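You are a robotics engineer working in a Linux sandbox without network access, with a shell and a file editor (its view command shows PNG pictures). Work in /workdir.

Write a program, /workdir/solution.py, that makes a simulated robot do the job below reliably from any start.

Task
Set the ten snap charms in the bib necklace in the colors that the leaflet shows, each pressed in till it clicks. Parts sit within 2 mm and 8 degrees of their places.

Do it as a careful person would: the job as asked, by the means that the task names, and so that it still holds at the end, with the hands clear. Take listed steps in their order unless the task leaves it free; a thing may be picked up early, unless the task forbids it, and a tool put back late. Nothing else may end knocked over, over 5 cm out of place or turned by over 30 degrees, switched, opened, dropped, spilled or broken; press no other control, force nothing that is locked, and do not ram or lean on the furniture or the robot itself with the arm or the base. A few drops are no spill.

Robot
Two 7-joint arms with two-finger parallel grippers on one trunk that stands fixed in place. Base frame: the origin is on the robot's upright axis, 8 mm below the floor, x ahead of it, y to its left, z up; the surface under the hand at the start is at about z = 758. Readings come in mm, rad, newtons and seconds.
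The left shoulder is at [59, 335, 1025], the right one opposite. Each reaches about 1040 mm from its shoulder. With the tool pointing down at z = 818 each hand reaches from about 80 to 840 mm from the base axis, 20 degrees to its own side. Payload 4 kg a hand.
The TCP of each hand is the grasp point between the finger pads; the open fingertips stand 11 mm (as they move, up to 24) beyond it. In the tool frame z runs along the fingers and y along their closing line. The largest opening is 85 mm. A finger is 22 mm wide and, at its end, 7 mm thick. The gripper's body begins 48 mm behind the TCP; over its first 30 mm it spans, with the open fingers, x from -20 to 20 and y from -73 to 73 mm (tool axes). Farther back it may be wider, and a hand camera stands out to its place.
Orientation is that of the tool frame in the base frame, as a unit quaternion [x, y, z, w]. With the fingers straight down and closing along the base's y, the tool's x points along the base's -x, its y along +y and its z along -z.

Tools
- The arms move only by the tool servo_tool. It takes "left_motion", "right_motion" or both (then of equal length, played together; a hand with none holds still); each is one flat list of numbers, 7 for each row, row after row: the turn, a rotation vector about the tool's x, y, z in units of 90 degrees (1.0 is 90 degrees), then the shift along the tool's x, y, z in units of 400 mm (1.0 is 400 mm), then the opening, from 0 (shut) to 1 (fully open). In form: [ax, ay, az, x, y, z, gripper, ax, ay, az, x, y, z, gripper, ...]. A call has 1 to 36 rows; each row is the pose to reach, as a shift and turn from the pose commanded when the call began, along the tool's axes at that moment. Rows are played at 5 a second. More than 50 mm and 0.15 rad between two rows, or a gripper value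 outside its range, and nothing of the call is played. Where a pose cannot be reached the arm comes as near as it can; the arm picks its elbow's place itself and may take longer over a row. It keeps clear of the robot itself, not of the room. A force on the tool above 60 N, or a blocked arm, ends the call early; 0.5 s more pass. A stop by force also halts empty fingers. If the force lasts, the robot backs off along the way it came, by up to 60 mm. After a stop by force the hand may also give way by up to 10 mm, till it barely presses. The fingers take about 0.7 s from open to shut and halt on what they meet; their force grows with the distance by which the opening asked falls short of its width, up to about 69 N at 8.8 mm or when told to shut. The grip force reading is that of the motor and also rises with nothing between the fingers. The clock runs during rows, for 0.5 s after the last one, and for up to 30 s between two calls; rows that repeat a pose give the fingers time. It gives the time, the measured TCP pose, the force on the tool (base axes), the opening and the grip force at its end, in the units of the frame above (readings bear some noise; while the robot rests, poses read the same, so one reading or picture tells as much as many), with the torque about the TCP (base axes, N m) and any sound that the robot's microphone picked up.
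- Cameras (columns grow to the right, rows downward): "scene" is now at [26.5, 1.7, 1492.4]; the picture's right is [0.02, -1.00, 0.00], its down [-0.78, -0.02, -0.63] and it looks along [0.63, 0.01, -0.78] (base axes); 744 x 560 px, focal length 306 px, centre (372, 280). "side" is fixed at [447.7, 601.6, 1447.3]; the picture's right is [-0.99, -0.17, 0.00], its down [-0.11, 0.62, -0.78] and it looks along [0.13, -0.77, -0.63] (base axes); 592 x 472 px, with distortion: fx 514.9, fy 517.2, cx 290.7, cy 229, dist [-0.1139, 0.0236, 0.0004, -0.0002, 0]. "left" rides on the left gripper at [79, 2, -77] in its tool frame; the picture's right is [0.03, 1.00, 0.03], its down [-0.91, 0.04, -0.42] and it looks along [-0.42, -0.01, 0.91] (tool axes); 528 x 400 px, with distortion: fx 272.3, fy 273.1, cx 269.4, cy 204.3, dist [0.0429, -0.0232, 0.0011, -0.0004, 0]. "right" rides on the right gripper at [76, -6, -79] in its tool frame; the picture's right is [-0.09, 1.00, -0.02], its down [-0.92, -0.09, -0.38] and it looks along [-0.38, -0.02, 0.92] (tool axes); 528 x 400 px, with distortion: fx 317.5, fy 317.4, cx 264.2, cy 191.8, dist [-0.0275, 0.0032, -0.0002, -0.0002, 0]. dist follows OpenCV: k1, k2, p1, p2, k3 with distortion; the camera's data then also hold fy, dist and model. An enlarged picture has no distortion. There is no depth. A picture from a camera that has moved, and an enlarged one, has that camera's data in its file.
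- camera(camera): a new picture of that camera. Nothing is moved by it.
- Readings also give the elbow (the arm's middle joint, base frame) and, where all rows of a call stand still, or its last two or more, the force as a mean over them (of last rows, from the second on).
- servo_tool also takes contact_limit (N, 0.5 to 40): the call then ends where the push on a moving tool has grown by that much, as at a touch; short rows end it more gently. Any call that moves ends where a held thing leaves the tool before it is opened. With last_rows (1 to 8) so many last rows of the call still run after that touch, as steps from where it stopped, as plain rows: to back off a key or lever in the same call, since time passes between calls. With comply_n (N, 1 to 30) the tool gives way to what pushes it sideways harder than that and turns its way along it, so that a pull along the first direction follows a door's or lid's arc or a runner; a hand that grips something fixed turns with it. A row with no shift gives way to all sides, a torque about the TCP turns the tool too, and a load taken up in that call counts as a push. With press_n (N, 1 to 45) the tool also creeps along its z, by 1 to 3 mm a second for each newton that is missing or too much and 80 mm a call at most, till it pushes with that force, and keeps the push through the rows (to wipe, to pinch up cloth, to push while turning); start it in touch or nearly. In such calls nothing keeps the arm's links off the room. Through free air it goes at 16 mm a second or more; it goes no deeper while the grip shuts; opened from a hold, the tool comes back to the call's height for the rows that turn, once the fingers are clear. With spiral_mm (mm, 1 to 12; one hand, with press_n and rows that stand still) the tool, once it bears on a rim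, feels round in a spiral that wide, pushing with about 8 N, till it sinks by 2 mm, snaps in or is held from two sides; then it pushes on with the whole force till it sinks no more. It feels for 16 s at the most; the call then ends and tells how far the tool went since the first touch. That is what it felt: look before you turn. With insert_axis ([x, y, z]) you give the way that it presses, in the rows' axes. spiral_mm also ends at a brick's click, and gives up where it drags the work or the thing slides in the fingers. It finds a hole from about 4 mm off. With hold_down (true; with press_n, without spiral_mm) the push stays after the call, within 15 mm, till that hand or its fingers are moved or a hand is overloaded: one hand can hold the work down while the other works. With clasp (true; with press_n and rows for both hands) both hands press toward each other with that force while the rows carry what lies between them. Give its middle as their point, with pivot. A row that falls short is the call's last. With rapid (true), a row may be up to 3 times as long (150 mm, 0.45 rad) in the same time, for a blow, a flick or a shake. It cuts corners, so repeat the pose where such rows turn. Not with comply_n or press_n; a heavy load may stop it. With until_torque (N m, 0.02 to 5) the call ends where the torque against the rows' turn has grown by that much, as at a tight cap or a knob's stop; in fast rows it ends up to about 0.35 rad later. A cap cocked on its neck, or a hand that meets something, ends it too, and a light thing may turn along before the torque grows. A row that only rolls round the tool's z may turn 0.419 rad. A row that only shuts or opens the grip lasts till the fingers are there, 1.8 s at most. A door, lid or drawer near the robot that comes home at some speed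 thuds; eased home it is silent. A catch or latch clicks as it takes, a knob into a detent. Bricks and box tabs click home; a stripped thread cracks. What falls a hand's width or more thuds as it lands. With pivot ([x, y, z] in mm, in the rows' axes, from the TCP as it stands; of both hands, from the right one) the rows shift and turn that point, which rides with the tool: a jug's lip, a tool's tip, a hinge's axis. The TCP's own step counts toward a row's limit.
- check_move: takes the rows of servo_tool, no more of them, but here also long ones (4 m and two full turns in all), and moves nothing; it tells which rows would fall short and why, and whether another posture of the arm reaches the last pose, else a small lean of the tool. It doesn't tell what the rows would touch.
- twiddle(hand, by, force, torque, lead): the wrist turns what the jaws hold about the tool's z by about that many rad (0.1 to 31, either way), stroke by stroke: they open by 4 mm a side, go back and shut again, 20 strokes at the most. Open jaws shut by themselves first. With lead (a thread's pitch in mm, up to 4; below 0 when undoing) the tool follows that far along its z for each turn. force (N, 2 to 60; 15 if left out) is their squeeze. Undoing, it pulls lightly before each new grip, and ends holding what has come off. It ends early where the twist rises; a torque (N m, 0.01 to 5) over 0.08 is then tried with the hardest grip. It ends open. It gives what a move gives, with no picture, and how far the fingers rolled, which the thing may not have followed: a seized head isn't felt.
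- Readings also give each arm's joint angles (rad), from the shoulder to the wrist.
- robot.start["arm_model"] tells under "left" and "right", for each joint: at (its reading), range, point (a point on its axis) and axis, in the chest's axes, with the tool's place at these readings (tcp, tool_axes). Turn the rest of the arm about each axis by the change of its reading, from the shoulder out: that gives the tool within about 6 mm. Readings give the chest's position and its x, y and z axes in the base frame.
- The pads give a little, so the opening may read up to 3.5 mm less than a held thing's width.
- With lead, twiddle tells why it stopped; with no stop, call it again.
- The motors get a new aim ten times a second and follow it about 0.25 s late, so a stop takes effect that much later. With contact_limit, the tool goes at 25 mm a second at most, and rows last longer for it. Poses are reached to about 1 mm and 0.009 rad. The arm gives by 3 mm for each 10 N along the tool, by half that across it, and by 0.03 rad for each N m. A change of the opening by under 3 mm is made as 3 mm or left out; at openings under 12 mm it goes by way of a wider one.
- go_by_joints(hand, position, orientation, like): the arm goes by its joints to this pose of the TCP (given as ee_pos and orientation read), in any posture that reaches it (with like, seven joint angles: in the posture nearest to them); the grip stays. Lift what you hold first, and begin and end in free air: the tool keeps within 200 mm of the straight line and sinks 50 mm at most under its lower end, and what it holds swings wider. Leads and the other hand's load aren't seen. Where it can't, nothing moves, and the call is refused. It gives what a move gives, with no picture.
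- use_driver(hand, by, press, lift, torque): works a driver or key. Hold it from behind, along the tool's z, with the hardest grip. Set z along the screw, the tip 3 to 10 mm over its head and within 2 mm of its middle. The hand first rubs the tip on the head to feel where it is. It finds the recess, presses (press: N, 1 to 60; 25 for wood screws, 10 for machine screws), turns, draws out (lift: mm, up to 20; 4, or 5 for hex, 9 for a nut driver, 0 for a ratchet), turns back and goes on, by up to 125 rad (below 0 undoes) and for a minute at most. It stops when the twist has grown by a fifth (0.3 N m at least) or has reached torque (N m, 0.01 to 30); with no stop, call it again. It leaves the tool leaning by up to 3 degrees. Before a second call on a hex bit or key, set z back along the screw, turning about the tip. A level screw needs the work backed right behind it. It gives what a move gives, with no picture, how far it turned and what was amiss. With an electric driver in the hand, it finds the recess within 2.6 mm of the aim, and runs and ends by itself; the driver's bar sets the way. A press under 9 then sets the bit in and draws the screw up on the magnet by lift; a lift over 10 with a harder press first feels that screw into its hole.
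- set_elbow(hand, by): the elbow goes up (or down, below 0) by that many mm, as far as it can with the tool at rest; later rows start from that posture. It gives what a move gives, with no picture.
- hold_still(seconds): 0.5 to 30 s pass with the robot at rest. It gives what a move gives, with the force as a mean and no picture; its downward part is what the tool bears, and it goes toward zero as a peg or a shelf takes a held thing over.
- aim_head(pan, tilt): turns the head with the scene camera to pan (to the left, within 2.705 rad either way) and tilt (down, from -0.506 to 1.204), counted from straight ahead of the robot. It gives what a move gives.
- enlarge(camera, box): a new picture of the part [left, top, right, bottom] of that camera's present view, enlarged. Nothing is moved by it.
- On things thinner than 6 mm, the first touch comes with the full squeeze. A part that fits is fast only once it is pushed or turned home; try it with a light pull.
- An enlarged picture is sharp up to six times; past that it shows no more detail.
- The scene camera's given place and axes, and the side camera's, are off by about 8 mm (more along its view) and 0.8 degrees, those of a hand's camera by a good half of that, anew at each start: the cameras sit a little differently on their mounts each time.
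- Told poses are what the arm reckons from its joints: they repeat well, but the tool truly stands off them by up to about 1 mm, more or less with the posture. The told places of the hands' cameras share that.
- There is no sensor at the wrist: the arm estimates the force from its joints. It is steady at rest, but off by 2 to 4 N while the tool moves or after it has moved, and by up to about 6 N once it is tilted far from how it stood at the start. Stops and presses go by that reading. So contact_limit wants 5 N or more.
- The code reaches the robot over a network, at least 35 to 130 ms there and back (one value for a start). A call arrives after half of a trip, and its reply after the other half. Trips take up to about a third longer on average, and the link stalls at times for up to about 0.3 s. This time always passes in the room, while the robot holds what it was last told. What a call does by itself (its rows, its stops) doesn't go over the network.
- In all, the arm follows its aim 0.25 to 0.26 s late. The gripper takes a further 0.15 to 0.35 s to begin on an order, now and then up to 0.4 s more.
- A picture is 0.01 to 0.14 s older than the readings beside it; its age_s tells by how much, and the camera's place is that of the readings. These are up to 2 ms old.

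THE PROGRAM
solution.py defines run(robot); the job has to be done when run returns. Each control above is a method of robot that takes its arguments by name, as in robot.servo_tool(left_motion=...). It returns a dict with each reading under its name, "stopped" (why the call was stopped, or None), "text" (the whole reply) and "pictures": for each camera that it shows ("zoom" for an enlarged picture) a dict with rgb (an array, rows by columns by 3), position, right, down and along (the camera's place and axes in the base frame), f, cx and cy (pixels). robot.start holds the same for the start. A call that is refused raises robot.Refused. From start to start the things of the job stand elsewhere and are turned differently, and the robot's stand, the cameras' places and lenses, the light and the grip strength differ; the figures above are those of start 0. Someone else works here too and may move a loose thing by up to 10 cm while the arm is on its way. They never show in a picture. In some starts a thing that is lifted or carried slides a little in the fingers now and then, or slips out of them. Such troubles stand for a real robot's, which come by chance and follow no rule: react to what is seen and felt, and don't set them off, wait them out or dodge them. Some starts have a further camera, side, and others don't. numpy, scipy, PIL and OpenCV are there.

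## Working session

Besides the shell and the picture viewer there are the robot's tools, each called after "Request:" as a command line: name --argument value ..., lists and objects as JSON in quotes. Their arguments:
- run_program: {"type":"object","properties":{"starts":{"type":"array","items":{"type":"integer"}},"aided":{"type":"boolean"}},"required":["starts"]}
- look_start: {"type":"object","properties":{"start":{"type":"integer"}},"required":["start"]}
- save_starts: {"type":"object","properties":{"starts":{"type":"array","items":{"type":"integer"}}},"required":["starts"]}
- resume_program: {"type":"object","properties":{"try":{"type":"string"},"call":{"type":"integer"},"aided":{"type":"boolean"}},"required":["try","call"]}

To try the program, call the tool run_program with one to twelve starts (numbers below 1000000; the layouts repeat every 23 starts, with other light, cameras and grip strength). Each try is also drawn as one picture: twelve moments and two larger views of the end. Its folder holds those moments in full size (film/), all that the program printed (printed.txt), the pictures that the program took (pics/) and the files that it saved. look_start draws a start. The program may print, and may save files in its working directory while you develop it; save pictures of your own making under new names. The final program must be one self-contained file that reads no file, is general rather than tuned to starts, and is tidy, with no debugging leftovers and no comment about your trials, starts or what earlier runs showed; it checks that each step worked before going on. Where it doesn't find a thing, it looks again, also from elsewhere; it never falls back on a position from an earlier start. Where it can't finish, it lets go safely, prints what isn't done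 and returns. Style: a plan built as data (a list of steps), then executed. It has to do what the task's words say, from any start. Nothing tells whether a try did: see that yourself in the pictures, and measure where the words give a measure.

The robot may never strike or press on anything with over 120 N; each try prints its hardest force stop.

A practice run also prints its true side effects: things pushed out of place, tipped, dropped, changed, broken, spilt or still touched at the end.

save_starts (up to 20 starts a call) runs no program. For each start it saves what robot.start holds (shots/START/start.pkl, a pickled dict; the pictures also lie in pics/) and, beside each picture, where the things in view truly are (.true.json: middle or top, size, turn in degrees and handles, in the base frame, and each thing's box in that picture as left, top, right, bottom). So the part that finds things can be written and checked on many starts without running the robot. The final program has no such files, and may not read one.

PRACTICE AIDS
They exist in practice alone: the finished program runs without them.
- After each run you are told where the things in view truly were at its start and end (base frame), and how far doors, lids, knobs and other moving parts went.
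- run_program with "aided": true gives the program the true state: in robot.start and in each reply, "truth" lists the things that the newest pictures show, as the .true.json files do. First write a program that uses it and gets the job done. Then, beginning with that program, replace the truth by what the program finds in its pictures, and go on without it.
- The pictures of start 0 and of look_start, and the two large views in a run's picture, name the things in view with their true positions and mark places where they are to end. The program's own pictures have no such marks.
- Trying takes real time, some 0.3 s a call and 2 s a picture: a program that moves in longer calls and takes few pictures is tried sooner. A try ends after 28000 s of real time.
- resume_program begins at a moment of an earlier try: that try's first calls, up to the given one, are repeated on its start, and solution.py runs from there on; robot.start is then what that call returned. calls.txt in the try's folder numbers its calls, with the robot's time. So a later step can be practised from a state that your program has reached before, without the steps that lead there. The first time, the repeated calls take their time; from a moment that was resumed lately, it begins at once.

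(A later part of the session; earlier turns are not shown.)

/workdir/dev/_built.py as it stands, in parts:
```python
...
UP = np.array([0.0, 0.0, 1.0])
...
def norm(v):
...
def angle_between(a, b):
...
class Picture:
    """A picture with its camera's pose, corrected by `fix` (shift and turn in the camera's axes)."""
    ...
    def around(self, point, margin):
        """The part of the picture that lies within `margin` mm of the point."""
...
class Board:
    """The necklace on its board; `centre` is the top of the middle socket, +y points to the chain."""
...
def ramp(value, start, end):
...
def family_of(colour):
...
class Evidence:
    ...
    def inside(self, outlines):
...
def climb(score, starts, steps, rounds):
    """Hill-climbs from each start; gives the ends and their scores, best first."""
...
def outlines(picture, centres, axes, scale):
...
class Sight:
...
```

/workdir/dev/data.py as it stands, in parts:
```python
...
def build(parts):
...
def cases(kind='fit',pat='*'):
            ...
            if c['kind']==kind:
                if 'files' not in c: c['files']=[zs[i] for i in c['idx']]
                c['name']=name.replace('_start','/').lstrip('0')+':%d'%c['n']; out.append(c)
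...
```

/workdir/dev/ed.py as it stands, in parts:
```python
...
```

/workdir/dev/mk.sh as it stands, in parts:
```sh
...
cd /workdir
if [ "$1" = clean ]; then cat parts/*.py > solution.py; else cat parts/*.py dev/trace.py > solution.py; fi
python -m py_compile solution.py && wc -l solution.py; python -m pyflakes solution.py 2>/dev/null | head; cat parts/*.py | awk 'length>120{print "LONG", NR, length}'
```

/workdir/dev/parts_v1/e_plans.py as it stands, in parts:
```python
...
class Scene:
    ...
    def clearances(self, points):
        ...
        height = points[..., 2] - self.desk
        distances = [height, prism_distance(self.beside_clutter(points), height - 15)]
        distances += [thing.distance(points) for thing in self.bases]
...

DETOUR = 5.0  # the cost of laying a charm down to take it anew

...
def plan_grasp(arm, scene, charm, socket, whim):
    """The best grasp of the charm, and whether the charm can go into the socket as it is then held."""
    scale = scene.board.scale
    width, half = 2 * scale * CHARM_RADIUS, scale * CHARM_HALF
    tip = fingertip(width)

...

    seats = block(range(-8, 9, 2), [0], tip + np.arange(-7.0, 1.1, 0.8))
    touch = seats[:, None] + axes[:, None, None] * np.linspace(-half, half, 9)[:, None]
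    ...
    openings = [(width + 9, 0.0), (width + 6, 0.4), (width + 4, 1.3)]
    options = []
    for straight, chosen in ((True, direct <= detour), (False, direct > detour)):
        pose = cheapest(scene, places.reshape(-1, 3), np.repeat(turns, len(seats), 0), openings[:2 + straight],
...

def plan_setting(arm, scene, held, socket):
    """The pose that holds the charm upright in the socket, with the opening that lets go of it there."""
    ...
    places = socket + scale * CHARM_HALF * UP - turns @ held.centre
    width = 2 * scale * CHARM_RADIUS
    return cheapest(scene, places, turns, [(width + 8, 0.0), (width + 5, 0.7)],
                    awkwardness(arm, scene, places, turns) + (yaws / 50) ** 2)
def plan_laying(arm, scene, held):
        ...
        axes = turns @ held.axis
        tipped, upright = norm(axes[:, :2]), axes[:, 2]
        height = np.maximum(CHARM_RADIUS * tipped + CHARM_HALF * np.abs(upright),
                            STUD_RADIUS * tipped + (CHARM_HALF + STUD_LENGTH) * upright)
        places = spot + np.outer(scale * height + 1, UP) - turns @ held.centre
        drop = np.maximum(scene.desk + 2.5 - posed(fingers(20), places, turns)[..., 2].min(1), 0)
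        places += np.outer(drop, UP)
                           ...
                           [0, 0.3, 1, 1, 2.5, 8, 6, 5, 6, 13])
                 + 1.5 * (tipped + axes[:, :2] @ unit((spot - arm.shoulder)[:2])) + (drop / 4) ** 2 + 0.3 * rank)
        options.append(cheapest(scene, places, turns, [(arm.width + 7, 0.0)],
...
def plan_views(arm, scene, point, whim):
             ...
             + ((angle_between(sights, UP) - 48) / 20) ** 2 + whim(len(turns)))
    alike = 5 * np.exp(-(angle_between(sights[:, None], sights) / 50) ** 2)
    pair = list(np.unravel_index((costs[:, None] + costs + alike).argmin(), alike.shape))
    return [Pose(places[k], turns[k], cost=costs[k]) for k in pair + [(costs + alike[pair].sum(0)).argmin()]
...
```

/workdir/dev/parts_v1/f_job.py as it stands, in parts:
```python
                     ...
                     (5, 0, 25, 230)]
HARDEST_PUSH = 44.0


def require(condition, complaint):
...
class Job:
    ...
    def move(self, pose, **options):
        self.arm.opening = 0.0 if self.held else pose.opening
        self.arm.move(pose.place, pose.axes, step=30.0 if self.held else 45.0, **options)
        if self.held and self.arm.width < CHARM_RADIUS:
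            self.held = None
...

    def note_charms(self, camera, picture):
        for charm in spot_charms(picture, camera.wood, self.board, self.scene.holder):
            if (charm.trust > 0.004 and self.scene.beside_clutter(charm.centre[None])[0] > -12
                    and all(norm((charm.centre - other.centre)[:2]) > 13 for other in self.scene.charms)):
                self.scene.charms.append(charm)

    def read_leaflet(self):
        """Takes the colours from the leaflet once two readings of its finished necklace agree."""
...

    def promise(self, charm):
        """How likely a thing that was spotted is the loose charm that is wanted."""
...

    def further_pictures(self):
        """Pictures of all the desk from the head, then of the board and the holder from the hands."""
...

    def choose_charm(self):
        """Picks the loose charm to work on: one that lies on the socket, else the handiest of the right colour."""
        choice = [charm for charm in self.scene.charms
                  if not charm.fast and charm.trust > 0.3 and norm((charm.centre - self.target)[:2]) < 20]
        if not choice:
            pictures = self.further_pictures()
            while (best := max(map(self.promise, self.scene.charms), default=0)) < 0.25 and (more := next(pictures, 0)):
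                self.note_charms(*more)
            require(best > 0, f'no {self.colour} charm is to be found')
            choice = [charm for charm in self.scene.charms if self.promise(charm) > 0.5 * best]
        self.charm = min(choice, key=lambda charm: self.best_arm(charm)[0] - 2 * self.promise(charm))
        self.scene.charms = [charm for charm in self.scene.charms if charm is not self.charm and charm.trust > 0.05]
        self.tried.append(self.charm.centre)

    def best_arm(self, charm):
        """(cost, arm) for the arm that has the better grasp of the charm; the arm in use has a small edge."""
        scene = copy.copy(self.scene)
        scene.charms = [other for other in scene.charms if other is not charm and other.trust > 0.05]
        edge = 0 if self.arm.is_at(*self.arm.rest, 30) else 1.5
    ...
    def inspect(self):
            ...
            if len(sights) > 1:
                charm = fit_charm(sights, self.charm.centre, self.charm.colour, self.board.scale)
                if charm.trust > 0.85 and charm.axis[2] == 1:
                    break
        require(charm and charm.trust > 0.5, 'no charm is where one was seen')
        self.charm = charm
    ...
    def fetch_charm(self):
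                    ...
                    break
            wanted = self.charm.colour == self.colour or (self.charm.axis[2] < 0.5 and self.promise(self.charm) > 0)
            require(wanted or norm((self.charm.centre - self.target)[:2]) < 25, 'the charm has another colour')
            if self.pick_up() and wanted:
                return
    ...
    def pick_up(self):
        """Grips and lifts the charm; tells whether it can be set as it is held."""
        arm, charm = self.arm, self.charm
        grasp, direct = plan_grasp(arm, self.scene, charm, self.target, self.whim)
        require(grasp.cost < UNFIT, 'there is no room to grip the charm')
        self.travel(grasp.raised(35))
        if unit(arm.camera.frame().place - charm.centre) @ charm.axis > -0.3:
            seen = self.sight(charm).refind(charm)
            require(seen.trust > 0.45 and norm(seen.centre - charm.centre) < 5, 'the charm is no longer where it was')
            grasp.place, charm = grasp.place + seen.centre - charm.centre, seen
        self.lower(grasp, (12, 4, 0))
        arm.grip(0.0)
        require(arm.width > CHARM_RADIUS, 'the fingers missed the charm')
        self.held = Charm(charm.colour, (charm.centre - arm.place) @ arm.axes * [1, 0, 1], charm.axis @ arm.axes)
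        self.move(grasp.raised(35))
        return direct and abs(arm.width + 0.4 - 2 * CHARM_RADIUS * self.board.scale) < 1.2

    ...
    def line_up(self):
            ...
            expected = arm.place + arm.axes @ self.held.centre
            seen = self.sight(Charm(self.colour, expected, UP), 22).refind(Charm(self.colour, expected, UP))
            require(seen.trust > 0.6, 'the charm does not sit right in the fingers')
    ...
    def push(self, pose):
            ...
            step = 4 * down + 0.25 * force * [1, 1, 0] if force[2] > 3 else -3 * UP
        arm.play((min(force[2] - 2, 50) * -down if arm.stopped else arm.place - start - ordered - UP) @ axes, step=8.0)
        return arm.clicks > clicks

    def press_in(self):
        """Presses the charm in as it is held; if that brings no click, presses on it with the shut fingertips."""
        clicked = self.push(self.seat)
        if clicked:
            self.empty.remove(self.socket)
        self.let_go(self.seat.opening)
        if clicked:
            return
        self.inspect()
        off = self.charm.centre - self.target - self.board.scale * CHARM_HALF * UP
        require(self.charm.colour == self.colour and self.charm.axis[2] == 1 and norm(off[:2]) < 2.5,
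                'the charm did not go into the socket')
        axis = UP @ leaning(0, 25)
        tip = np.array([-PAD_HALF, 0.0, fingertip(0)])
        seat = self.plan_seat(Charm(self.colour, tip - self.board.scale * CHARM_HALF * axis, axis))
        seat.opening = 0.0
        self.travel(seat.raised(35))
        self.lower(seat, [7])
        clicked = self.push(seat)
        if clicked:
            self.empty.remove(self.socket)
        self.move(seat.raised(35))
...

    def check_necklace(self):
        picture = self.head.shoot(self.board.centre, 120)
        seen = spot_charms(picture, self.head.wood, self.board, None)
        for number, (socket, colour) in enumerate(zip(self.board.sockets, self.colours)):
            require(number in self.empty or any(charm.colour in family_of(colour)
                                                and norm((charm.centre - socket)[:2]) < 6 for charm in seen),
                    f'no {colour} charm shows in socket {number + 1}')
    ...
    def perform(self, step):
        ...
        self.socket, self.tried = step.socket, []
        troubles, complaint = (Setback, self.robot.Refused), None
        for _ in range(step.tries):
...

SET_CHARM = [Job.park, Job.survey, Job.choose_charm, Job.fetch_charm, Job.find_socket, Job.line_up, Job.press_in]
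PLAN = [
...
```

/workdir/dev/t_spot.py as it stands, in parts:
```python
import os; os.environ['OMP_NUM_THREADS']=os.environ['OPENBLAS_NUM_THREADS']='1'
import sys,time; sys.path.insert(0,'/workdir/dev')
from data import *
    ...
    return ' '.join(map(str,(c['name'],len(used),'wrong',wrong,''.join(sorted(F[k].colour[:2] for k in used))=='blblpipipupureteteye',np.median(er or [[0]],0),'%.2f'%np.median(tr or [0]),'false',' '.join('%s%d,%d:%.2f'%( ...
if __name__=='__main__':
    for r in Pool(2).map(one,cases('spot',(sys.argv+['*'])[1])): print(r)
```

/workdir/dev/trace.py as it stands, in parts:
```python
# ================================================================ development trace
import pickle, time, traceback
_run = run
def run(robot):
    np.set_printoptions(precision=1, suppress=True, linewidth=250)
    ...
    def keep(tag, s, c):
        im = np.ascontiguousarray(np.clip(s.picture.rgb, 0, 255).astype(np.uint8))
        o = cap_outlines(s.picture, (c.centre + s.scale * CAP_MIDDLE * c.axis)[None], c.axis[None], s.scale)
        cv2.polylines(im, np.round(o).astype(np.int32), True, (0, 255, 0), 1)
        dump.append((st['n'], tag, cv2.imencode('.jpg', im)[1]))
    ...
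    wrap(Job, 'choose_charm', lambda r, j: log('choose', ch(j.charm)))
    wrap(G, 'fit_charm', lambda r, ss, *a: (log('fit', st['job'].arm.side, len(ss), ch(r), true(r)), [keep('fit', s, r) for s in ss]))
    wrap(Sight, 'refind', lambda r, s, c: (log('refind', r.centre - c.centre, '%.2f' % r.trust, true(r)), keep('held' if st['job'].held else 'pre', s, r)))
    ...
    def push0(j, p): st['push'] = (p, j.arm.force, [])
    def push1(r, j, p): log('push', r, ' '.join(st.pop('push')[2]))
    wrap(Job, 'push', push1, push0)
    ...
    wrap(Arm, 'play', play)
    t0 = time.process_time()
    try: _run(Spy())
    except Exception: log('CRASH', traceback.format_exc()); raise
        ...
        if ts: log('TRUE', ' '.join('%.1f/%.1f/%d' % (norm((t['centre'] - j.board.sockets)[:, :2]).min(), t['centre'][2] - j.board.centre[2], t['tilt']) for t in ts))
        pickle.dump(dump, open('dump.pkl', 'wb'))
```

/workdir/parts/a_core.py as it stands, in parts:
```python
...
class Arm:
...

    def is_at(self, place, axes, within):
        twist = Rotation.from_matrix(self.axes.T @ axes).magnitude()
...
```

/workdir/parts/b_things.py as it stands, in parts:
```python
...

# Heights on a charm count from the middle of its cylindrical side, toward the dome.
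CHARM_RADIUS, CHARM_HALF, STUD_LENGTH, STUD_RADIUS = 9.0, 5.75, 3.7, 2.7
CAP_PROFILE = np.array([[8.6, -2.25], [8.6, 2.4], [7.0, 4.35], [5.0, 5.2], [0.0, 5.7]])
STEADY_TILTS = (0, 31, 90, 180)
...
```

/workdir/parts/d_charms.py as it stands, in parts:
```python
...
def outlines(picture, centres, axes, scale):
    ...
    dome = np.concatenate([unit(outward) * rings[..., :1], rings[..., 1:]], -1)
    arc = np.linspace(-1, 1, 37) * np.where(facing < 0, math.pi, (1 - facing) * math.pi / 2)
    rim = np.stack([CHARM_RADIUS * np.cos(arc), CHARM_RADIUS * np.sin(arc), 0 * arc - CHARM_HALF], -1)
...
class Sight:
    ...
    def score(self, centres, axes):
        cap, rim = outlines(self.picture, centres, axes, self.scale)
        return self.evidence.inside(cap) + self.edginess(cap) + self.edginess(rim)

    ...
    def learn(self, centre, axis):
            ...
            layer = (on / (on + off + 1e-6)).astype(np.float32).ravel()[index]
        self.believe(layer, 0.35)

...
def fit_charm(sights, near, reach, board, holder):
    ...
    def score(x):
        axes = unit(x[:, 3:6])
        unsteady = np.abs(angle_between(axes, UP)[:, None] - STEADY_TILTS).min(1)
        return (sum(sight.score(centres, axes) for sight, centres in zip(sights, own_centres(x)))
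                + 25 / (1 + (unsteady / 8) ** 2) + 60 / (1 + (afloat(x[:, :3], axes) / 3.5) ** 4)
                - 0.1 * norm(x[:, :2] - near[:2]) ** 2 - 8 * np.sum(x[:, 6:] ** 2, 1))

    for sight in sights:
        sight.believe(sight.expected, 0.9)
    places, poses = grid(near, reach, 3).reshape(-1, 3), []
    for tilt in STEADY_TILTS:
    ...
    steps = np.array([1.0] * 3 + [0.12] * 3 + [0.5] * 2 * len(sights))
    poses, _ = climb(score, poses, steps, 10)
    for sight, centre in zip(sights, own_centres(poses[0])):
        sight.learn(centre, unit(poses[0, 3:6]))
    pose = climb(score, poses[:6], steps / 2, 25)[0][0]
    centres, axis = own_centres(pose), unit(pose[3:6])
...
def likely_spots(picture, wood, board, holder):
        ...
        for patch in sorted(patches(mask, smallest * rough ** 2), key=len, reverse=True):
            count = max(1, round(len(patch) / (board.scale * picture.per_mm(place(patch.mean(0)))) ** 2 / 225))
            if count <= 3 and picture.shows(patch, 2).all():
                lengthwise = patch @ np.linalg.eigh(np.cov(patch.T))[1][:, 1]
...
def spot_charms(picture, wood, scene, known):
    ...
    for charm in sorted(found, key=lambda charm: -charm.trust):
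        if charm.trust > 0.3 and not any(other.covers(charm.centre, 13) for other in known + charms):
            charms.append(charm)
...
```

```bash
cd /workdir && python - <<'E'
import sys; sys.path.insert(0,'/workdir/dev')
from ed import *
sub('parts/b_things.py',("[[8.6, -2.25], [8.6, 2.4], [7.0, 4.35], [5.0, 5.2], [0.0, 5.7]]","[[8.75, -2.6], [8.65, 2.0], [7.75, 3.45], [5.4, 4.8], [2.7, 5.45], [0.0, 5.7]]"))
sub('parts/d_charms.py',("(1 - facing) * math.pi / 2","(1 - facing ** 8) * math.pi / 2.5"),
("""        unsteady = np.abs(angle_between(axes, UP)[:, None] - STEADY_TILTS).min(1)
""","""        steady = [35, 20, 20, 20] / (1 + ((angle_between(axes, UP)[:, None] - STEADY_TILTS) / 8) ** 2)
"""),("25 / (1 + (unsteady / 8) ** 2)","steady.max(1)"))
E
python dev/t_spot.py | cut -c1-200; python dev/t_fit.py | awk '!/JUNK/ || $9>0.45';  N=2 python dev/t_fit.py | grep -v JUNK | grep -v T180
```

```text
s016/0:0 9 wrong 0 False [ 1.7 -0.4  1.1] 0.97 false te743,73:0.84 1.3s 
      teal T0 tilt 0 [-11.2  -1.4  14.3] 0.84
s016/1:0 10 wrong 0 True [ 1.2 -1.2  0.3] 0.97 false pi811,362:0.63 2.2s 
s016/10:0 10 wrong 1 True [0.7 0.4 1.2] 0.96 false  1.8s 
s016/11:0 10 wrong 2 True [-0.   0.2 -0.2] 0.96 false  3.7s 
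      blue T31 tilt 0 [-1.   0.6 -0.3] 0.63
s016/12:0 10 wrong 0 True [-0.1 -1.1  0.3] 0.93 false pi872,313:0.66 1.9s 
s016/13:0 10 wrong 0 True [0.1 0.5 0. ] 0.93 false  1.4s 
s016/2:0 10 wrong 3 True [-1.1 -2.1  2. ] 0.96 false  1.6s 
s016/3:0 10 wrong 1 True [ 0.7 -0.9  0.5] 0.96 false  1.5s 
      pink T90 tilt 30 [ 0.5 -0.8 -1. ] 0.95
s016/4:0 10 wrong 1 True [0.2 0.4 2.3] 0.95 false  1.3s 
s016/5:0 10 wrong 0 True [-2.4  0.7  1.3] 0.96 false  1.7s 
s016/6:0 10 wrong 0 True [-1.5 -0.5  1.4] 0.95 false ye863,451:0.66 2.1s 
s016/7:0 9 wrong 0 False [0.3 0.3 1. ] 0.98 false pi748,29:0.83 1.4s 
      pink T0 tilt 0 [-13.5  -0.3  14.4] 0.83
s016/8:0 10 wrong 2 True [-1.2  0.2  1.7] 0.92 false pi751,495:0.61 2.1s 
      pink T31 tilt 0 [-1.8 -0.4  2.9] 0.75
      pink T31 tilt 0 [-2.3 -0.2  2.5] 0.68
s016/9:0 10 wrong 0 True [-0.6 -0.2  0.4] 0.92 false  1.3s 
      pink T90 tilt 89 [ 1.6  1.1 -0.4] 0.66
s020/0:54 9 wrong 0 False [ 0.7 -1.6  0.3] 0.97 false te742,72:0.84 1.4s 
      teal T0 tilt 0 [-12.7  -3.   13.9] 0.84
s020/13:55 10 wrong 0 True [-0.3  0.1  0.9] 0.93 false  1.4s 
s020/17:55 10 wrong 0 True [-1.2  0.7  0.9] 0.92 false ye945,270:0.66 pi951,290:0.64 2.4s 
      pink T0 tilt 0 [-1.7  0.8  1.6] 0.75
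s020/18:75 0 wrong 0 False [0.] 0.00 false  0.2s 
s020/2:66 10 wrong 3 True [-0.3 -1.5  0. ] 0.96 false  1.2s 
s020/22:62 10 wrong 3 False [0.2 0.5 1.2] 0.87 false bl760,45:0.86 2.6s 
      pink T0 tilt 93 [1.6 0.4 1.6] 0.75
      red T0 tilt 0 [-1.6  0.4  3. ] 0.80
      pink T90 tilt 0 [ 0.4  0.4 -0.1] 0.67
s020/3:64 10 wrong 1 True [ 0.2 -0.5  1.7] 0.95 false  1.3s 
      pink T90 tilt 0 [-0.9 -0.6  0.4] 0.85
s020/9:67 10 wrong 0 True [-0.6 -0.6  0.5] 0.90 false  1.5s 
      pink T90 tilt 87 [ 0.9 -0.1  0.1] 0.61
16/13:3  pink pink T180 tilt 180 trust 0.56 col 0.32 edge 0.56 [1.1 0.  0.4]
20/18:119  teal teal T0 tilt 0 trust 0.96 col 0.93 edge 0.91 [  3.9 -10.4  -8.4]
20/22:491  pink pink T180 tilt 180 trust 0.71 col 0.42 edge 0.77 [ 0.   1.2 -0.5]
20/22:509  pink pink T180 tilt 180 trust 0.72 col 0.44 edge 0.77 [-0.   1.4 -0.8]
20/22:613 JUNK red pink T0 tilt 54 trust 0.46 col 0.39 edge 0.46 [-36.7 -26.5 -19.2]
20/22:674  yellow yellow T180 tilt 180 trust 0.64 col 0.57 edge 0.55 [0.1 1.1 0.1]
20/22:1537  yellow yellow T31 tilt 0 trust 0.80 col 0.89 edge 0.69 [-0.1  1.3  0.8]
0 200 err [0.1 0.1 0.3] [0.6 0.6 0.8] dtilt 0.0 col/edge pct [83.2 89.3 94.2 42.8 67.5 84.3] famchg 0
31 27 err [0.3 0.3 0.6] [0.6 0.7 0.8] dtilt 5.8 col/edge pct [83.9 87.5 92.8 69.5 72.5 82.9] famchg 0
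90 18 err [0.4 0.4 0.2] [0.5 0.7 0.5] dtilt 0.9 col/edge pct [79.9 80.1 87.1 50.2 63.  73.2] famchg 0
180 16 err [ 0.2  0.7 -0.5] [1.  0.6 0.5] dtilt 0.0 col/edge pct [32.3 36.  52.9 55.1 55.7 76.3] famchg 0
time 0.8
20/13:254  pink pink T31 tilt 0 trust 0.74 col 0.91 edge 0.63 [0.8 0.8 0. ]
20/18:119  teal teal T0 tilt 0 trust 0.96 col 0.93 edge 0.91 [  3.9 -10.4  -8.4]
20/22:945  yellow yellow T31 tilt 0 trust 0.79 col 0.89 edge 0.68 [0.  1.1 0.4]
20/22:1333  yellow yellow T31 tilt 0 trust 0.77 col 0.88 edge 0.70 [0.6 0.8 0.4]
20/22:1537  yellow yellow T31 tilt 0 trust 0.81 col 0.88 edge 0.75 [-0.3  1.   0.9]
0 200 err [0.1 0.1 0.3] [0.7 0.6 0.8] dtilt 0.0 col/edge pct [82.2 89.3 94.5 37.5 67.6 86.3] famchg 0
31 27 err [0.3 0.3 0.6] [0.7 0.6 0.7] dtilt 10.8 col/edge pct [81.9 84.8 92.6 59.2 64.  84.1] famchg 0
90 18 err [0.5 0.4 0.2] [0.5 0.7 0.5] dtilt 1.0 col/edge pct [82.  83.2 87.5 63.9 64.1 73.8] famchg 0
180 16 err [ 0.2  0.7 -0.5] [1.1 0.6 0.4] dtilt 0.0 col/edge pct [42.9 43.4 50.8 58.4 59.7 75.7] famchg 0
time 0.6
```

```bash
cd /workdir && cat > dev/t_margin.py <<'E'
import os; os.environ['OMP_NUM_THREADS']=os.environ['OPENBLAS_NUM_THREADS']='1'
import sys,time; sys.path.insert(0,'/workdir/dev')
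from data import *
from multiprocessing import Pool
cv2.setNumThreads(1)
S=build('abcd'); np.set_printoptions(precision=0,suppress=True,linewidth=200)
C=[c for c in cases() if S.norm(c['truth']['centre']-c['near'])<12 and '18:1' not in c['name']]
C=[c for c in C if c['truth']['tilt']==0][::3]+[c for c in C if c['truth']['tilt']==31]
V=[(we,wr,base,learn,soft) for learn,soft in ((0,.9),(0,.35),(1,.35),(2,.35),(1,.2)) for we,wr,base in ((1,1,0),(2,2,0),(2,2,.4),(1,3,.25),(2,4,.25))]
def one(c):
    b=S.Board(**c['board']); T=c['truth']['tilt']; q=np.array(c['truth']['centre'])+[0,0,1.8]
    si=[S.Sight(S.Picture(pic(f),c['fix'],c['gains']).around(c['near'],30),c['near'],c['colour'],c['wood'],b.scale) for f in c['files'][:2]]
    own=lambda x:[x[...,:3]+x[...,4+2*k:6+2*k]@s.picture.axes[:,:2].T for k,s in enumerate(si)]
    ax=lambda x,t:np.stack([np.sin(t)*np.cos(x[...,3]),np.sin(t)*np.sin(x[...,3]),np.cos(t)+0*x[...,3]],-1)
    def best(t,we,wr,base,st=None):
        t=np.radians(t)
        def sc(x):
            tot=-8*np.sum(x[:,4:]**2,1)
            for s,ce in zip(si,own(x)):
                cap,rim=S.outlines(s.picture,ce,ax(x,t),b.scale); L=lambda l:S.norm(np.diff(l,axis=1)).sum(1)/s.per_mm
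                tot=tot+s.evidence.inside(cap)+we*(s.edginess(cap)-base*L(cap))+wr*(s.edginess(rim)-base*L(rim))
            return tot
        x,v=S.climb(sc,[[*q,a,0,0,0,0] for a in (np.arange(8)*.785 if t else [0])] if st is None else st,np.array([.6,.6,.6,.25,.3,.3,.3,.3])*(1 if st is None else .5),14); return x[:3],v[0]
    for s in si: s.believe(s.expected,.6)
    X={t:best(t,2,2,.2)[0] for t in (0,31)}; out=[]
    for we,wr,base,learn,soft in V:
        t=[T,T,31-T][learn]
        for s,ce in zip(si,own(X[t][0])):
            if learn and (we,wr)==(1,1): s.learn(ce,ax(X[t][0],np.radians(t)))
            s.believe(s.layer if learn else s.expected,soft)
        out.append(best(0,we,wr,base,X[0])[1]-best(31,we,wr,base,X[31])[1])
    return [T]+out
if __name__=='__main__':
    R=np.array(Pool(2).map(one,C))
    for k,v in enumerate(V): print(v,'T0',np.percentile(R[R[:,0]==0,k+1],[0,3,10,50]),'T31',np.percentile(R[R[:,0]==31,k+1],[100,95,85,50]))
E
time python dev/t_margin.py
```

```text
(1, 1, 0, 0, 0.9) T0 [-3.  2.  5. 20.] T31 [ 10.  -4.  -8. -25.]
(2, 2, 0, 0, 0.9) T0 [-1.  1.  8. 24.] T31 [ 22.  18.   5. -32.]
(2, 2, 0.4, 0, 0.9) T0 [ 8.  9. 19. 31.] T31 [ 24.   8.  -6. -28.]
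(1, 3, 0.25, 0, 0.9) T0 [-20.  -7.  -1.  22.] T31 [ 35.  32.  17. -28.]
(2, 4, 0.25, 0, 0.9) T0 [-9. -3.  5. 29.] T31 [ 56.  46.  30. -30.]
(1, 1, 0, 0, 0.35) T0 [12. 15. 17. 31.] T31 [  6. -17. -27. -45.]
(2, 2, 0, 0, 0.35) T0 [27. 30. 32. 55.] T31 [ 19. -25. -47. -71.]
(2, 2, 0.4, 0, 0.35) T0 [26. 33. 37. 58.] T31 [ 20. -19. -42. -66.]
(1, 3, 0.25, 0, 0.35) T0 [22. 29. 32. 51.] T31 [ 24. -15. -27. -51.]
(2, 4, 0.25, 0, 0.35) T0 [39. 47. 51. 72.] T31 [ 34. -17. -40. -75.]
(1, 1, 0, 1, 0.35) T0 [15. 19. 27. 45.] T31 [ 10. -17. -51. -70.]
(2, 2, 0, 1, 0.35) T0 [26. 34. 41. 66.] T31 [ 21. -22. -66. -97.]
(2, 2, 0.4, 1, 0.35) T0 [22. 36. 50. 72.] T31 [ 22. -17. -73. -98.]
(1, 3, 0.25, 1, 0.35) T0 [33. 38. 42. 64.] T31 [ 26. -11. -52. -86.]
(2, 4, 0.25, 1, 0.35) T0 [46. 50. 59. 90.] T31 [  35.  -15.  -68. -111.]
(1, 1, 0, 2, 0.35) T0 [-4. -1. 11. 30.] T31 [ 17.  15.   2. -21.]
(2, 2, 0, 2, 0.35) T0 [ 8. 10. 26. 48.] T31 [ 28.  -7. -18. -49.]
(2, 2, 0.4, 2, 0.35) T0 [11. 18. 26. 54.] T31 [ 29.  -5. -19. -53.]
(1, 3, 0.25, 2, 0.35) T0 [10. 19. 31. 48.] T31 [ 30.   4. -14. -31.]
(2, 4, 0.25, 2, 0.35) T0 [22. 35. 45. 70.] T31 [ 39.   0. -32. -55.]
(1, 1, 0, 1, 0.2) T0 [13. 17. 26. 44.] T31 [  5. -19. -55. -74.]
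(2, 2, 0, 1, 0.2) T0 [21. 29. 38. 67.] T31 [ 10. -27. -77. -98.]
(2, 2, 0.4, 1, 0.2) T0 [16. 29. 49. 71.] T31 [  11.  -22.  -79. -108.]
(1, 3, 0.25, 1, 0.2) T0 [33. 35. 41. 64.] T31 [ 18. -16. -63. -89.]
(2, 4, 0.25, 1, 0.2) T0 [45. 46. 58. 89.] T31 [  22.  -22.  -85. -118.]
real	1m14.296s
user	2m18.627s
sys	0m0.966s
```

```bash
cd /workdir && python - <<'E'
import sys; sys.path.insert(0,'/workdir/dev')
from ed import *
sub('parts/d_charms.py',("self.edginess(cap) + self.edginess(rim)","2 * self.edginess(cap) + 2.5 * self.edginess(rim)"),("[35, 20, 20, 20]","[35, 30, 30, 30]"),
("self.believe(layer, 0.35)","self.believe(layer, 0.3)"),
("""    poses, _ = climb(score, poses, steps, 10)
""","""    for softness in (0.9, 0.35):
        for sight in sights:
            sight.believe(sight.expected, softness)
        poses, _ = climb(score, poses, steps * softness, 7)
"""),("climb(score, poses[:6], steps / 2, 25)","climb(score, poses[:8], steps / 3, 15)"),
("""    for sight in sights:
        sight.believe(sight.expected, 0.9)
    places""","""    sights = [copy.copy(sight) for sight in sights]
    places"""))
E
python dev/t_spot.py | cut -c1-200 | grep -v "wrong [0-3] True .* false  "; python dev/t_fit.py | awk '!/JUNK/ || $9>0.45';  N=2 python dev/t_fit.py | grep -v JUNK | grep -v T180
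```

```text
s016/0:0 9 wrong 1 False [ 1.8 -0.3  1.1] 0.96 false te743,73:0.94 1.4s 
      teal T0 tilt 90 [-9.5 -1.4 15.2] 0.94
s016/1:0 10 wrong 2 True [ 1.3 -1.2  0.2] 0.95 false ye807,345:0.66 pi810,362:0.62 ye808,332:0.61 2.4s 
s016/10:0 10 wrong 2 True [0.9 0.4 1.2] 0.95 false ye873,443:0.66 2.1s 
      yellow T0 tilt 90 [ 1.2 -0.7  2.5] 0.92
s016/12:0 10 wrong 2 True [ 0.3 -1.   0.6] 0.93 false re874,312:0.62 pi876,331:0.60 2.1s 
      blue T0 tilt 88 [ 0.8 -0.4  2.4] 0.97
      red T0 tilt 90 [-0.  -1.2  2.1] 0.86
s016/3:0 10 wrong 4 True [ 1.1 -0.9  0.4] 0.96 false  1.6s 
      pink T0 tilt 89 [0.6 1.  4.1] 0.92
s016/5:0 10 wrong 1 True [-1.9  0.7  1.2] 0.97 false pi831,257:0.61 1.8s 
      blue T0 tilt 89 [-1.4  0.9  2.8] 0.97
s016/6:0 10 wrong 1 True [-1.1 -0.4  1.3] 0.94 false ye862,451:0.66 2.2s 
      pink T0 tilt 89 [-1.1 -0.   3. ] 0.93
s016/7:0 9 wrong 2 False [0.5 0.3 1.1] 0.97 false pi748,29:0.88 1.5s 
      pink T0 tilt 90 [-11.7  -0.1  14.7] 0.88
s016/8:0 10 wrong 3 True [-0.7  0.3  1.7] 0.94 false pi752,495:0.61 2.4s 
      pink T31 tilt 90 [-1.2 -0.2  3.3] 0.73
      pink T90 tilt 90 [1.5 1.2 0.2] 0.68
s020/0:54 9 wrong 1 False [ 0.9 -1.5  0.2] 0.96 false te742,71:0.94 1.5s 
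      teal T0 tilt 90 [-10.7  -3.   14.3] 0.94
s020/17:55 10 wrong 4 True [-0.9  0.7  1. ] 0.93 false pi950,290:0.64 ye946,261:0.60 2.6s 
      purple T0 tilt 89 [0.4 0.9 1.6] 0.97
      pink T0 tilt 32 [-1.   0.7  1.9] 0.77
s020/18:75 0 wrong 0 False [0.] 0.00 false  0.2s 
s020/22:62 10 wrong 3 False [-0.2  0.6  1.8] 0.88 false bl759,45:0.95 3.0s 
      red T0 tilt 129 [-0.4  0.8  3.2] 0.80
      red T0 tilt 0 [-1.1  0.7  2.7] 0.79
      pink T90 tilt 90 [-0.   0.6  0.2] 0.77
s020/3:64 10 wrong 4 True [ 0.8 -0.3  1.6] 0.96 false  1.4s 
      pink T90 tilt 89 [ 1.5  0.1 -0.3] 0.59
16/13:3  pink pink T180 tilt 180 trust 0.54 col 0.30 edge 0.84 [1.  0.1 0.6]
20/18:119  teal teal T0 tilt 0 trust 0.93 col 0.67 edge 1.31 [ 3.4 -8.8 -7.1]
20/18:852  pink pink T180 tilt 180 trust 0.70 col 0.32 edge 1.29 [-0.2  0.8 -1.7]
20/22:460  pink pink T180 tilt 180 trust 0.70 col 0.31 edge 1.19 [ 0.5  0.9 -0.7]
20/22:491  pink pink T180 tilt 180 trust 0.70 col 0.29 edge 1.24 [-0.1  1.2 -0.8]
20/22:509  pink pink T180 tilt 180 trust 0.70 col 0.30 edge 1.21 [-0.1  1.4 -0.8]
20/22:564 JUNK red pink T0 tilt 40 trust 0.46 col 0.36 edge 0.85 [-37.1  78.3 -17.1]
20/22:674  yellow yellow T180 tilt 180 trust 0.63 col 0.25 edge 1.04 [ 0.3  1.  -0.3]
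0 200 err [0.1 0.1 0.3] [0.6 0.6 0.8] dtilt 0.0 col/edge pct [ 45.1  60.8  74.5  89.1 107.6 127.6] famchg 0
31 27 err [0.3 0.3 0.7] [0.6 0.7 0.8] dtilt 0.7 col/edge pct [ 51.   56.4  74.4 100.3 103.1 121. ] famchg 0
90 18 err [0.4 0.4 0.2] [0.5 0.7 0.4] dtilt 0.9 col/edge pct [58.2 60.6 69.9 81.5 82.8 92. ] famchg 0
180 16 err [ 0.1  0.7 -0.5] [1.1 0.6 0.5] dtilt 0.0 col/edge pct [ 22.3  24.3  35.6  84.4  97.7 121.2] famchg 0
time 0.8
20/18:119  teal teal T0 tilt 0 trust 0.93 col 0.67 edge 1.31 [ 3.4 -8.8 -7.1]
0 200 err [0.1 0.1 0.3] [0.7 0.6 0.8] dtilt 0.0 col/edge pct [ 45.1  60.4  75.2  86.  109.5 128.5] famchg 0
31 27 err [0.3 0.3 0.7] [0.7 0.7 0.8] dtilt 0.6 col/edge pct [ 54.   55.2  72.8 100.  100.8 123.6] famchg 0
90 18 err [0.5 0.4 0.1] [0.5 0.7 0.5] dtilt 1.1 col/edge pct [60.1 60.5 70.7 83.  84.1 95. ] famchg 0
180 16 err [ 0.1  0.8 -0.4] [1.1 0.6 0.5] dtilt 0.0 col/edge pct [ 24.3  28.3  37.4 100.7 104.4 122.6] famchg 0
time 0.6
```

```bash
cd /workdir && cat > /tmp/e.py <<'E'
import sys; sys.path.insert(0,'/workdir/dev')
from ed import *
sub('parts/d_charms.py',("        steady = [35, 30, 30, 30] / (1 +","        steady = odds / (1 +"),
("    sights = [copy.copy(sight) for sight in sights]\n","    sights = [copy.copy(sight) for sight in sights]\n    odds = 30 + np.array([20, 0, 0, 0]) / len(sights) ** 2\n"),
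("""            count = max(1, round(len(patch) / (board.scale * picture.per_mm(place(patch.mean(0)))) ** 2 / 225))
            if count <= 3 and picture.shows(patch, 2).all():""","""            per_mm = board.scale * picture.per_mm(place(patch.mean(0)))
            count = max(1, round(len(patch) / per_mm ** 2 / 225))
            if count <= 3 and per_mm > 0.6 and picture.shows(patch, 2).all():"""),("charm.trust > 0.3 and","charm.trust > 0.45 and"))
sub('parts/e_plans.py',("prism_distance(self.beside_clutter(points), height - 15)","prism_distance(self.beside_clutter(points) - 2.5, height - 17)"),
("""    alike = 5 * np.exp(-(angle_between(sights[:, None], sights) / 50) ** 2)
""","""    alike = np.interp(angle_between(sights[:, None], sights), [0, 25, 50, 90], [30, 5, 1.8, 0.2])
"""),
("""        tipped, upright = norm(axes[:, :2]), axes[:, 2]
        height = np.maximum(CHARM_RADIUS * tipped + CHARM_HALF * np.abs(upright),
                            STUD_RADIUS * tipped + (CHARM_HALF + STUD_LENGTH) * upright)
        places = spot + np.outer(scale * height + 1, UP) - turns @ held.centre
""","""        places = spot + np.outer(scene.board.scale * rest_height(axes) + 1, UP) - turns @ held.centre
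"""),("""    scale = scene.board.scale
    options = []
    for rank""","""    options = []
    for rank"""),
("""                 + 1.5 * (tipped + axes[:, :2] @ unit((spot - arm.shoulder)[:2])) + (drop / 4) ** 2 + 0.3 * rank)""",
"""                 + 1.5 * (norm(axes[:, :2]) + axes[:, :2] @ unit((spot - arm.shoulder)[:2]))
                 + (drop / 4) ** 2 + 0.3 * rank)"""))
between('parts/e_plans.py','    seats = block(','def plan_setting','''    # The pads have to bite on the metal base, as they slide off the dome, and still spare the socket under it.
    seats = block((-10.5, -9.5, -8.5, -7, -5, -2.5, 0, 2.5, 5, 7, 8.5, 9.5, 10.5), [0],
                  tip - np.array([0, 0.6, 1.2, 2, 3, 4.5, 6.5]))
    touch = seats[:, None] + scale * BASE_HALF * axes[:, None, None] * [[-1], [0], [1]]
    bite = np.minimum(PAD_HALF - np.abs(touch[..., 0]), tip - touch[..., 2]).max(-1)
    spare = scale * BASE_HALF - axes @ (seats - tip * UP).T - PAD_HALF * np.abs(axes[:, :1])
    direct = (setting_costs(arm, scene, socket, leans) + UNFIT * (skew > 0.02))[:, None] + 2 * np.exp(-spare)
    left_over = np.where(skew > 0.7, 90, np.abs(leans - np.clip(leans, -28, 50)))
    detour = (DETOUR + np.interp(left_over, [0, 35, 55, 100, 125], [0, 0.7, 4, 4.5, 9]))[:, None]
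    costs = costs[:, None] + 10 * np.exp(-bite / 0.7) + np.exp(-bite / 3) + np.minimum(direct, detour)

    centres = (seats + scale * (CHARM_HALF - BASE_HALF) * axes[:, None]) * [1, 0, 1]
    places = charm.centre - centres @ turns.transpose(0, 2, 1)
    openings = [(width + 9, 0.0), (width + 6, 0.4), (width + 4, 1.3)]
    options = []
    for straight, chosen in ((True, direct <= detour), (False, direct > detour)):
        pose = cheapest(scene, places.reshape(-1, 3), np.repeat(turns, len(seats), 0), openings[:2 + straight],
                        np.where(chosen, costs, math.inf).ravel())
        options.append((pose, straight))
    return min(options, key=lambda option: option[0].cost)


''')
sub('parts/e_plans.py',("    width, half = 2 * scale * CHARM_RADIUS, scale * CHARM_HALF\n","    width = 2 * scale * CHARM_RADIUS\n"),("DETOUR = 5.0","DETOUR = 6.0"))
sub('parts/b_things.py',("CHARM_RADIUS, CHARM_HALF, STUD_LENGTH, STUD_RADIUS = 9.0, 5.75, 3.7, 2.7","CHARM_RADIUS, CHARM_HALF, BASE_HALF, STUD_LENGTH, STUD_RADIUS = 9.0, 5.75, 1.7, 3.7, 2.7"),
("# Heights on a charm count from the middle of its cylindrical side, toward the dome.","# A charm is a stud under a metal base under a coloured cap. Its centre is halfway up base and cap."))
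J='parts/f_job.py'
sub(J,("""        self.arm.opening = 0.0 if self.held else pose.opening
        self.arm.move(pose.place, pose.axes, step=30.0 if self.held else 45.0, **options)
        if self.held and self.arm.width < CHARM_RADIUS:""","""        if not self.held:
            self.arm.opening = pose.opening
        self.arm.move(pose.place, pose.axes, step=30.0 if self.held else 45.0, **options)
        if self.held and not self.arm.holds():"""),
("HARDEST_PUSH = 44.0\n","HARDEST_PUSH = 44.0\nSQUEEZE = 5.0  # by how much the opening asked falls short of a charm's width\n"))
sub('parts/a_core.py',("    def is_at(self","    def holds(self):\n        return self.width > self.opening + 0.9\n\n    def is_at(self"))
between(J,'    def note_charms','    def read_leaflet','''    def note_charms(self, camera, picture):
        self.scene.charms += spot_charms(picture, camera.wood, self.scene, self.scene.charms)

''')
between(J,'    def promise','    def further_pictures','''    def refind(self, charm, margin=32):
        return self.sight(charm, margin).refind(charm)

    def need(self, charm):
        """How surely a charm has to be moved: it lies on the socket, or has the colour, which a side view may hide."""
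        if charm.covers(self.target, 20):
            return 3.0
        if charm.colour == self.colour:
            return 1.0
        akin = charm.colour in family_of(self.colour)
        return 0.1 + 0.4 * akin if charm.axis[2] < 0.5 else 0.05 * akin

    def promise(self, charm):
        """How worthwhile it is to go for a thing that was spotted."""
        if charm.fast:
            return 0.0
        failures = sum(charm.covers(place, 12) for place in self.tried)
        return (self.need(charm) * ramp(charm.trust, 0.44, 0.85) * 0.4 ** failures
                * math.exp(-(norm(charm.centre - self.scene.middle) / 420) ** 4))

''')
between(J,'    def choose_charm','    def best_arm','''    def choose_charm(self):
        """Picks the handiest of the promising charms; looks further while there is none."""
        pictures = self.further_pictures()
        while (best := max(map(self.promise, self.scene.charms), default=0)) < 0.3 and (more := next(pictures, None)):
            self.note_charms(*more)
        require(best > 0.001, f'no {self.colour} charm is to be found')
        self.charm = min((charm for charm in self.scene.charms if self.promise(charm) > 0.5 * best),
                         key=lambda charm: self.best_arm(charm)[0] - 2 * self.promise(charm))
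        self.scene.charms = [charm for charm in self.scene.charms if charm is not self.charm]
        self.tried.append(self.charm.centre)

''')
sub(J,(" if other is not charm and other.trust > 0.05]"," if other is not charm]"),
("fit_charm(sights, self.charm.centre, self.charm.colour, self.board.scale)","fit_charm(sights, self.charm.centre, 21, self.board, self.scene.holder)"),
("charm.trust > 0.85 and charm.axis[2] == 1","charm.trust > 0.8 and charm.axis[2] == 1"),("require(charm and charm.trust > 0.5,","require(charm and charm.trust > 0.56,"),
("""            wanted = self.charm.colour == self.colour or (self.charm.axis[2] < 0.5 and self.promise(self.charm) > 0)
            require(wanted or norm((self.charm.centre - self.target)[:2]) < 25, 'the charm has another colour')
            if self.pick_up() and wanted:""","""            require(self.need(self.charm) >= 0.1, 'the charm has another colour')
            if self.pick_up() and self.held.colour == self.colour:"""),
("""        if unit(arm.camera.frame().place - charm.centre) @ charm.axis > -0.3:
            seen = self.sight(charm).refind(charm)
            require(seen.trust > 0.45 and norm(seen.centre - charm.centre) < 5, 'the charm is no longer where it was')
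            grasp.place, charm = grasp.place + seen.centre - charm.centre, seen
""","""        seen = self.refind(charm)
        require(seen.trust > 0.4 and norm(seen.centre - charm.centre) < 5, 'the charm is no longer where it was')
        grasp.place, charm = grasp.place + seen.centre - charm.centre, seen
"""),
("""        arm.grip(0.0)
        require(arm.width > CHARM_RADIUS, 'the fingers missed the charm')""","""        arm.grip(width - SQUEEZE)
        require(arm.holds(), 'the fingers missed the charm')"""),
("        arm, charm = self.arm, self.charm\n","        arm, charm, width = self.arm, self.charm, 2 * CHARM_RADIUS * self.board.scale\n"),
("abs(arm.width + 0.4 - 2 * CHARM_RADIUS * self.board.scale)","abs(arm.width + 0.3 - width)"),
("self.sight(Charm(self.colour, expected, UP), 22).refind(Charm(self.colour, expected, UP))","self.refind(Charm(self.colour, expected, UP), 22)"),
("""        arm.play((min(force[2] - 2, 50) * -down if arm.stopped else arm.place - start - ordered - UP) @ axes, step=8.0)
        return arm.clicks > clicks
""","""        arm.play((min(force[2] - 2, 50) * -down if arm.stopped else arm.place - start - ordered - UP) @ axes, step=8.0)
        if arm.clicks > clicks:
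            self.empty.remove(self.socket)
"""),
("spot_charms(picture, self.head.wood, self.board, None)","spot_charms(picture, self.head.wood, self.scene, [])"),
("""any(charm.colour in family_of(colour)
                                                and norm((charm.centre - socket)[:2]) < 6 for charm in seen),""","""any(charm.colour in family_of(colour) and charm.covers(socket, 6)
                                                for charm in seen),"""),
("(Setback, self.robot.Refused), None","(Setback, self.robot.Refused, ValueError, cv2.error), None"))
between(J,'    def press_in','    def check_necklace','''    def press_in(self):
        self.push(self.seat)
        self.let_go(self.seat.opening)

    def press_home(self):
        """If the charm sits in its socket but has not clicked, presses on it with the shut fingertips."""
        if self.socket not in self.empty:
            return
        half = self.board.scale * CHARM_HALF
        seen = self.refind(Charm(self.colour, self.target + (half + 1) * UP, UP))
        require(seen.trust > 0.7 and seen.covers(self.target, 2.5), 'the charm did not go into the socket')
        axis = UP @ leaning(0, 25)
        seat = self.plan_seat(Charm(self.colour, [-PAD_HALF, 0.0, fingertip(0)] - half * axis, axis))
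        seat.opening = 0.0
        self.travel(seat.raised(35))
        self.lower(seat, [6])
        self.push(seat)
        self.move(seat.raised(35))
        require(self.socket not in self.empty, 'the charm did not click')

''')
sub(J,("SET_CHARM = [Job.park, Job.survey, Job.choose_charm, Job.fetch_charm, Job.find_socket, Job.line_up, Job.press_in]","SET_CHARM = [Job.park, Job.survey, Job.choose_charm, Job.fetch_charm, Job.find_socket, Job.line_up, Job.press_in,\n             Job.press_home]"))
# trace
T='dev/trace.py'
sub(T,("""        o = cap_outlines(s.picture, (c.centre + s.scale * CAP_MIDDLE * c.axis)[None], c.axis[None], s.scale)
        cv2.polylines(im, np.round(o).astype(np.int32), True, (0, 255, 0), 1)""","""        o, rim = outlines(s.picture, c.centre[None], c.axis[None], s.scale)
        cv2.polylines(im, np.round(o).astype(np.int32), True, (0, 255, 0), 1); cv2.polylines(im, np.round(rim).astype(np.int32), False, (0, 0, 255), 1)"""),
("""    wrap(G, 'fit_charm', lambda r, ss, *a: (log('fit', st['job'].arm.side, len(ss), ch(r), true(r)), [keep('fit', s, r) for s in ss]))""",
"""    cases = []
    def case(kind, cam, ps, **k):
        j = st['job']; cases.append(dict(kind=kind, n=st['n'], idx=[p.idx for p in ps], fix=cam.fix, gains=cam.gains, wood=cam.wood, board=asdict(j.board), holder=j.scene.holder and asdict(j.scene.holder), **k))
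    def fitted(r, ss, near, *a):
        if len(ss) == 1: return
        j = st['job']; log('fit', j.arm.side, len(ss), ch(r), true(r)); [keep('fit', s, r) for s in ss]
        case('fit', j.arm.camera, [s.picture for s in ss], near=near, colour=j.charm.colour, truth=min([t for t in st['truth'] if t['name'] == 'snap charm'], key=lambda t: norm(t['centre'] - r.centre), default=None))
    wrap(G, 'fit_charm', fitted)
    wrap(Camera, 'shoot', lambda r, *a: setattr(r, 'idx', st['pics'] - 1) or setattr(r, 'truth', st['truth']))
    wrap(Scene, '__init__', lambda r, s, p, *a: st.update(wide=p))
    wrap(Job, 'note_charms', lambda r, j, cam, p: case('spot' if cam is j.head else 'handspot', cam, [p, st['wide']], truth=[t for t in p.truth if t['name'] == 'snap charm']))
    def crashy(a):
        def g(j):
            try: return a(j)
            except (ValueError, cv2.error): log('CRASH', traceback.format_exc()[-600:]); raise
            except robot.Refused as e: log('SETBACK refused', e); raise
        return g"""),
("import pickle, time, traceback\n","import pickle, time, traceback\nfrom dataclasses import asdict\n"),
("log('push', r,","log('push', j.socket not in j.empty,"),
("    t0 = time.process_time()\n","    for s in PLAN: s.actions = [crashy(a) for a in s.actions]\n    t0 = time.process_time()\n"),
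("        pickle.dump(dump, open('dump.pkl', 'wb'))","        pickle.dump(dump, open('dump.pkl', 'wb')); pickle.dump(cases, open('cases.pkl', 'wb'))"))
sub('dev/data.py',("c['files']=[zs[i] for i in c['idx']]","c['files']=[zs[i] for i in c['idx']]; c['wide']=c['files'][-1]"))
E
python /tmp/e.py; dev/mk.sh
```

```text
1640 solution.py
```

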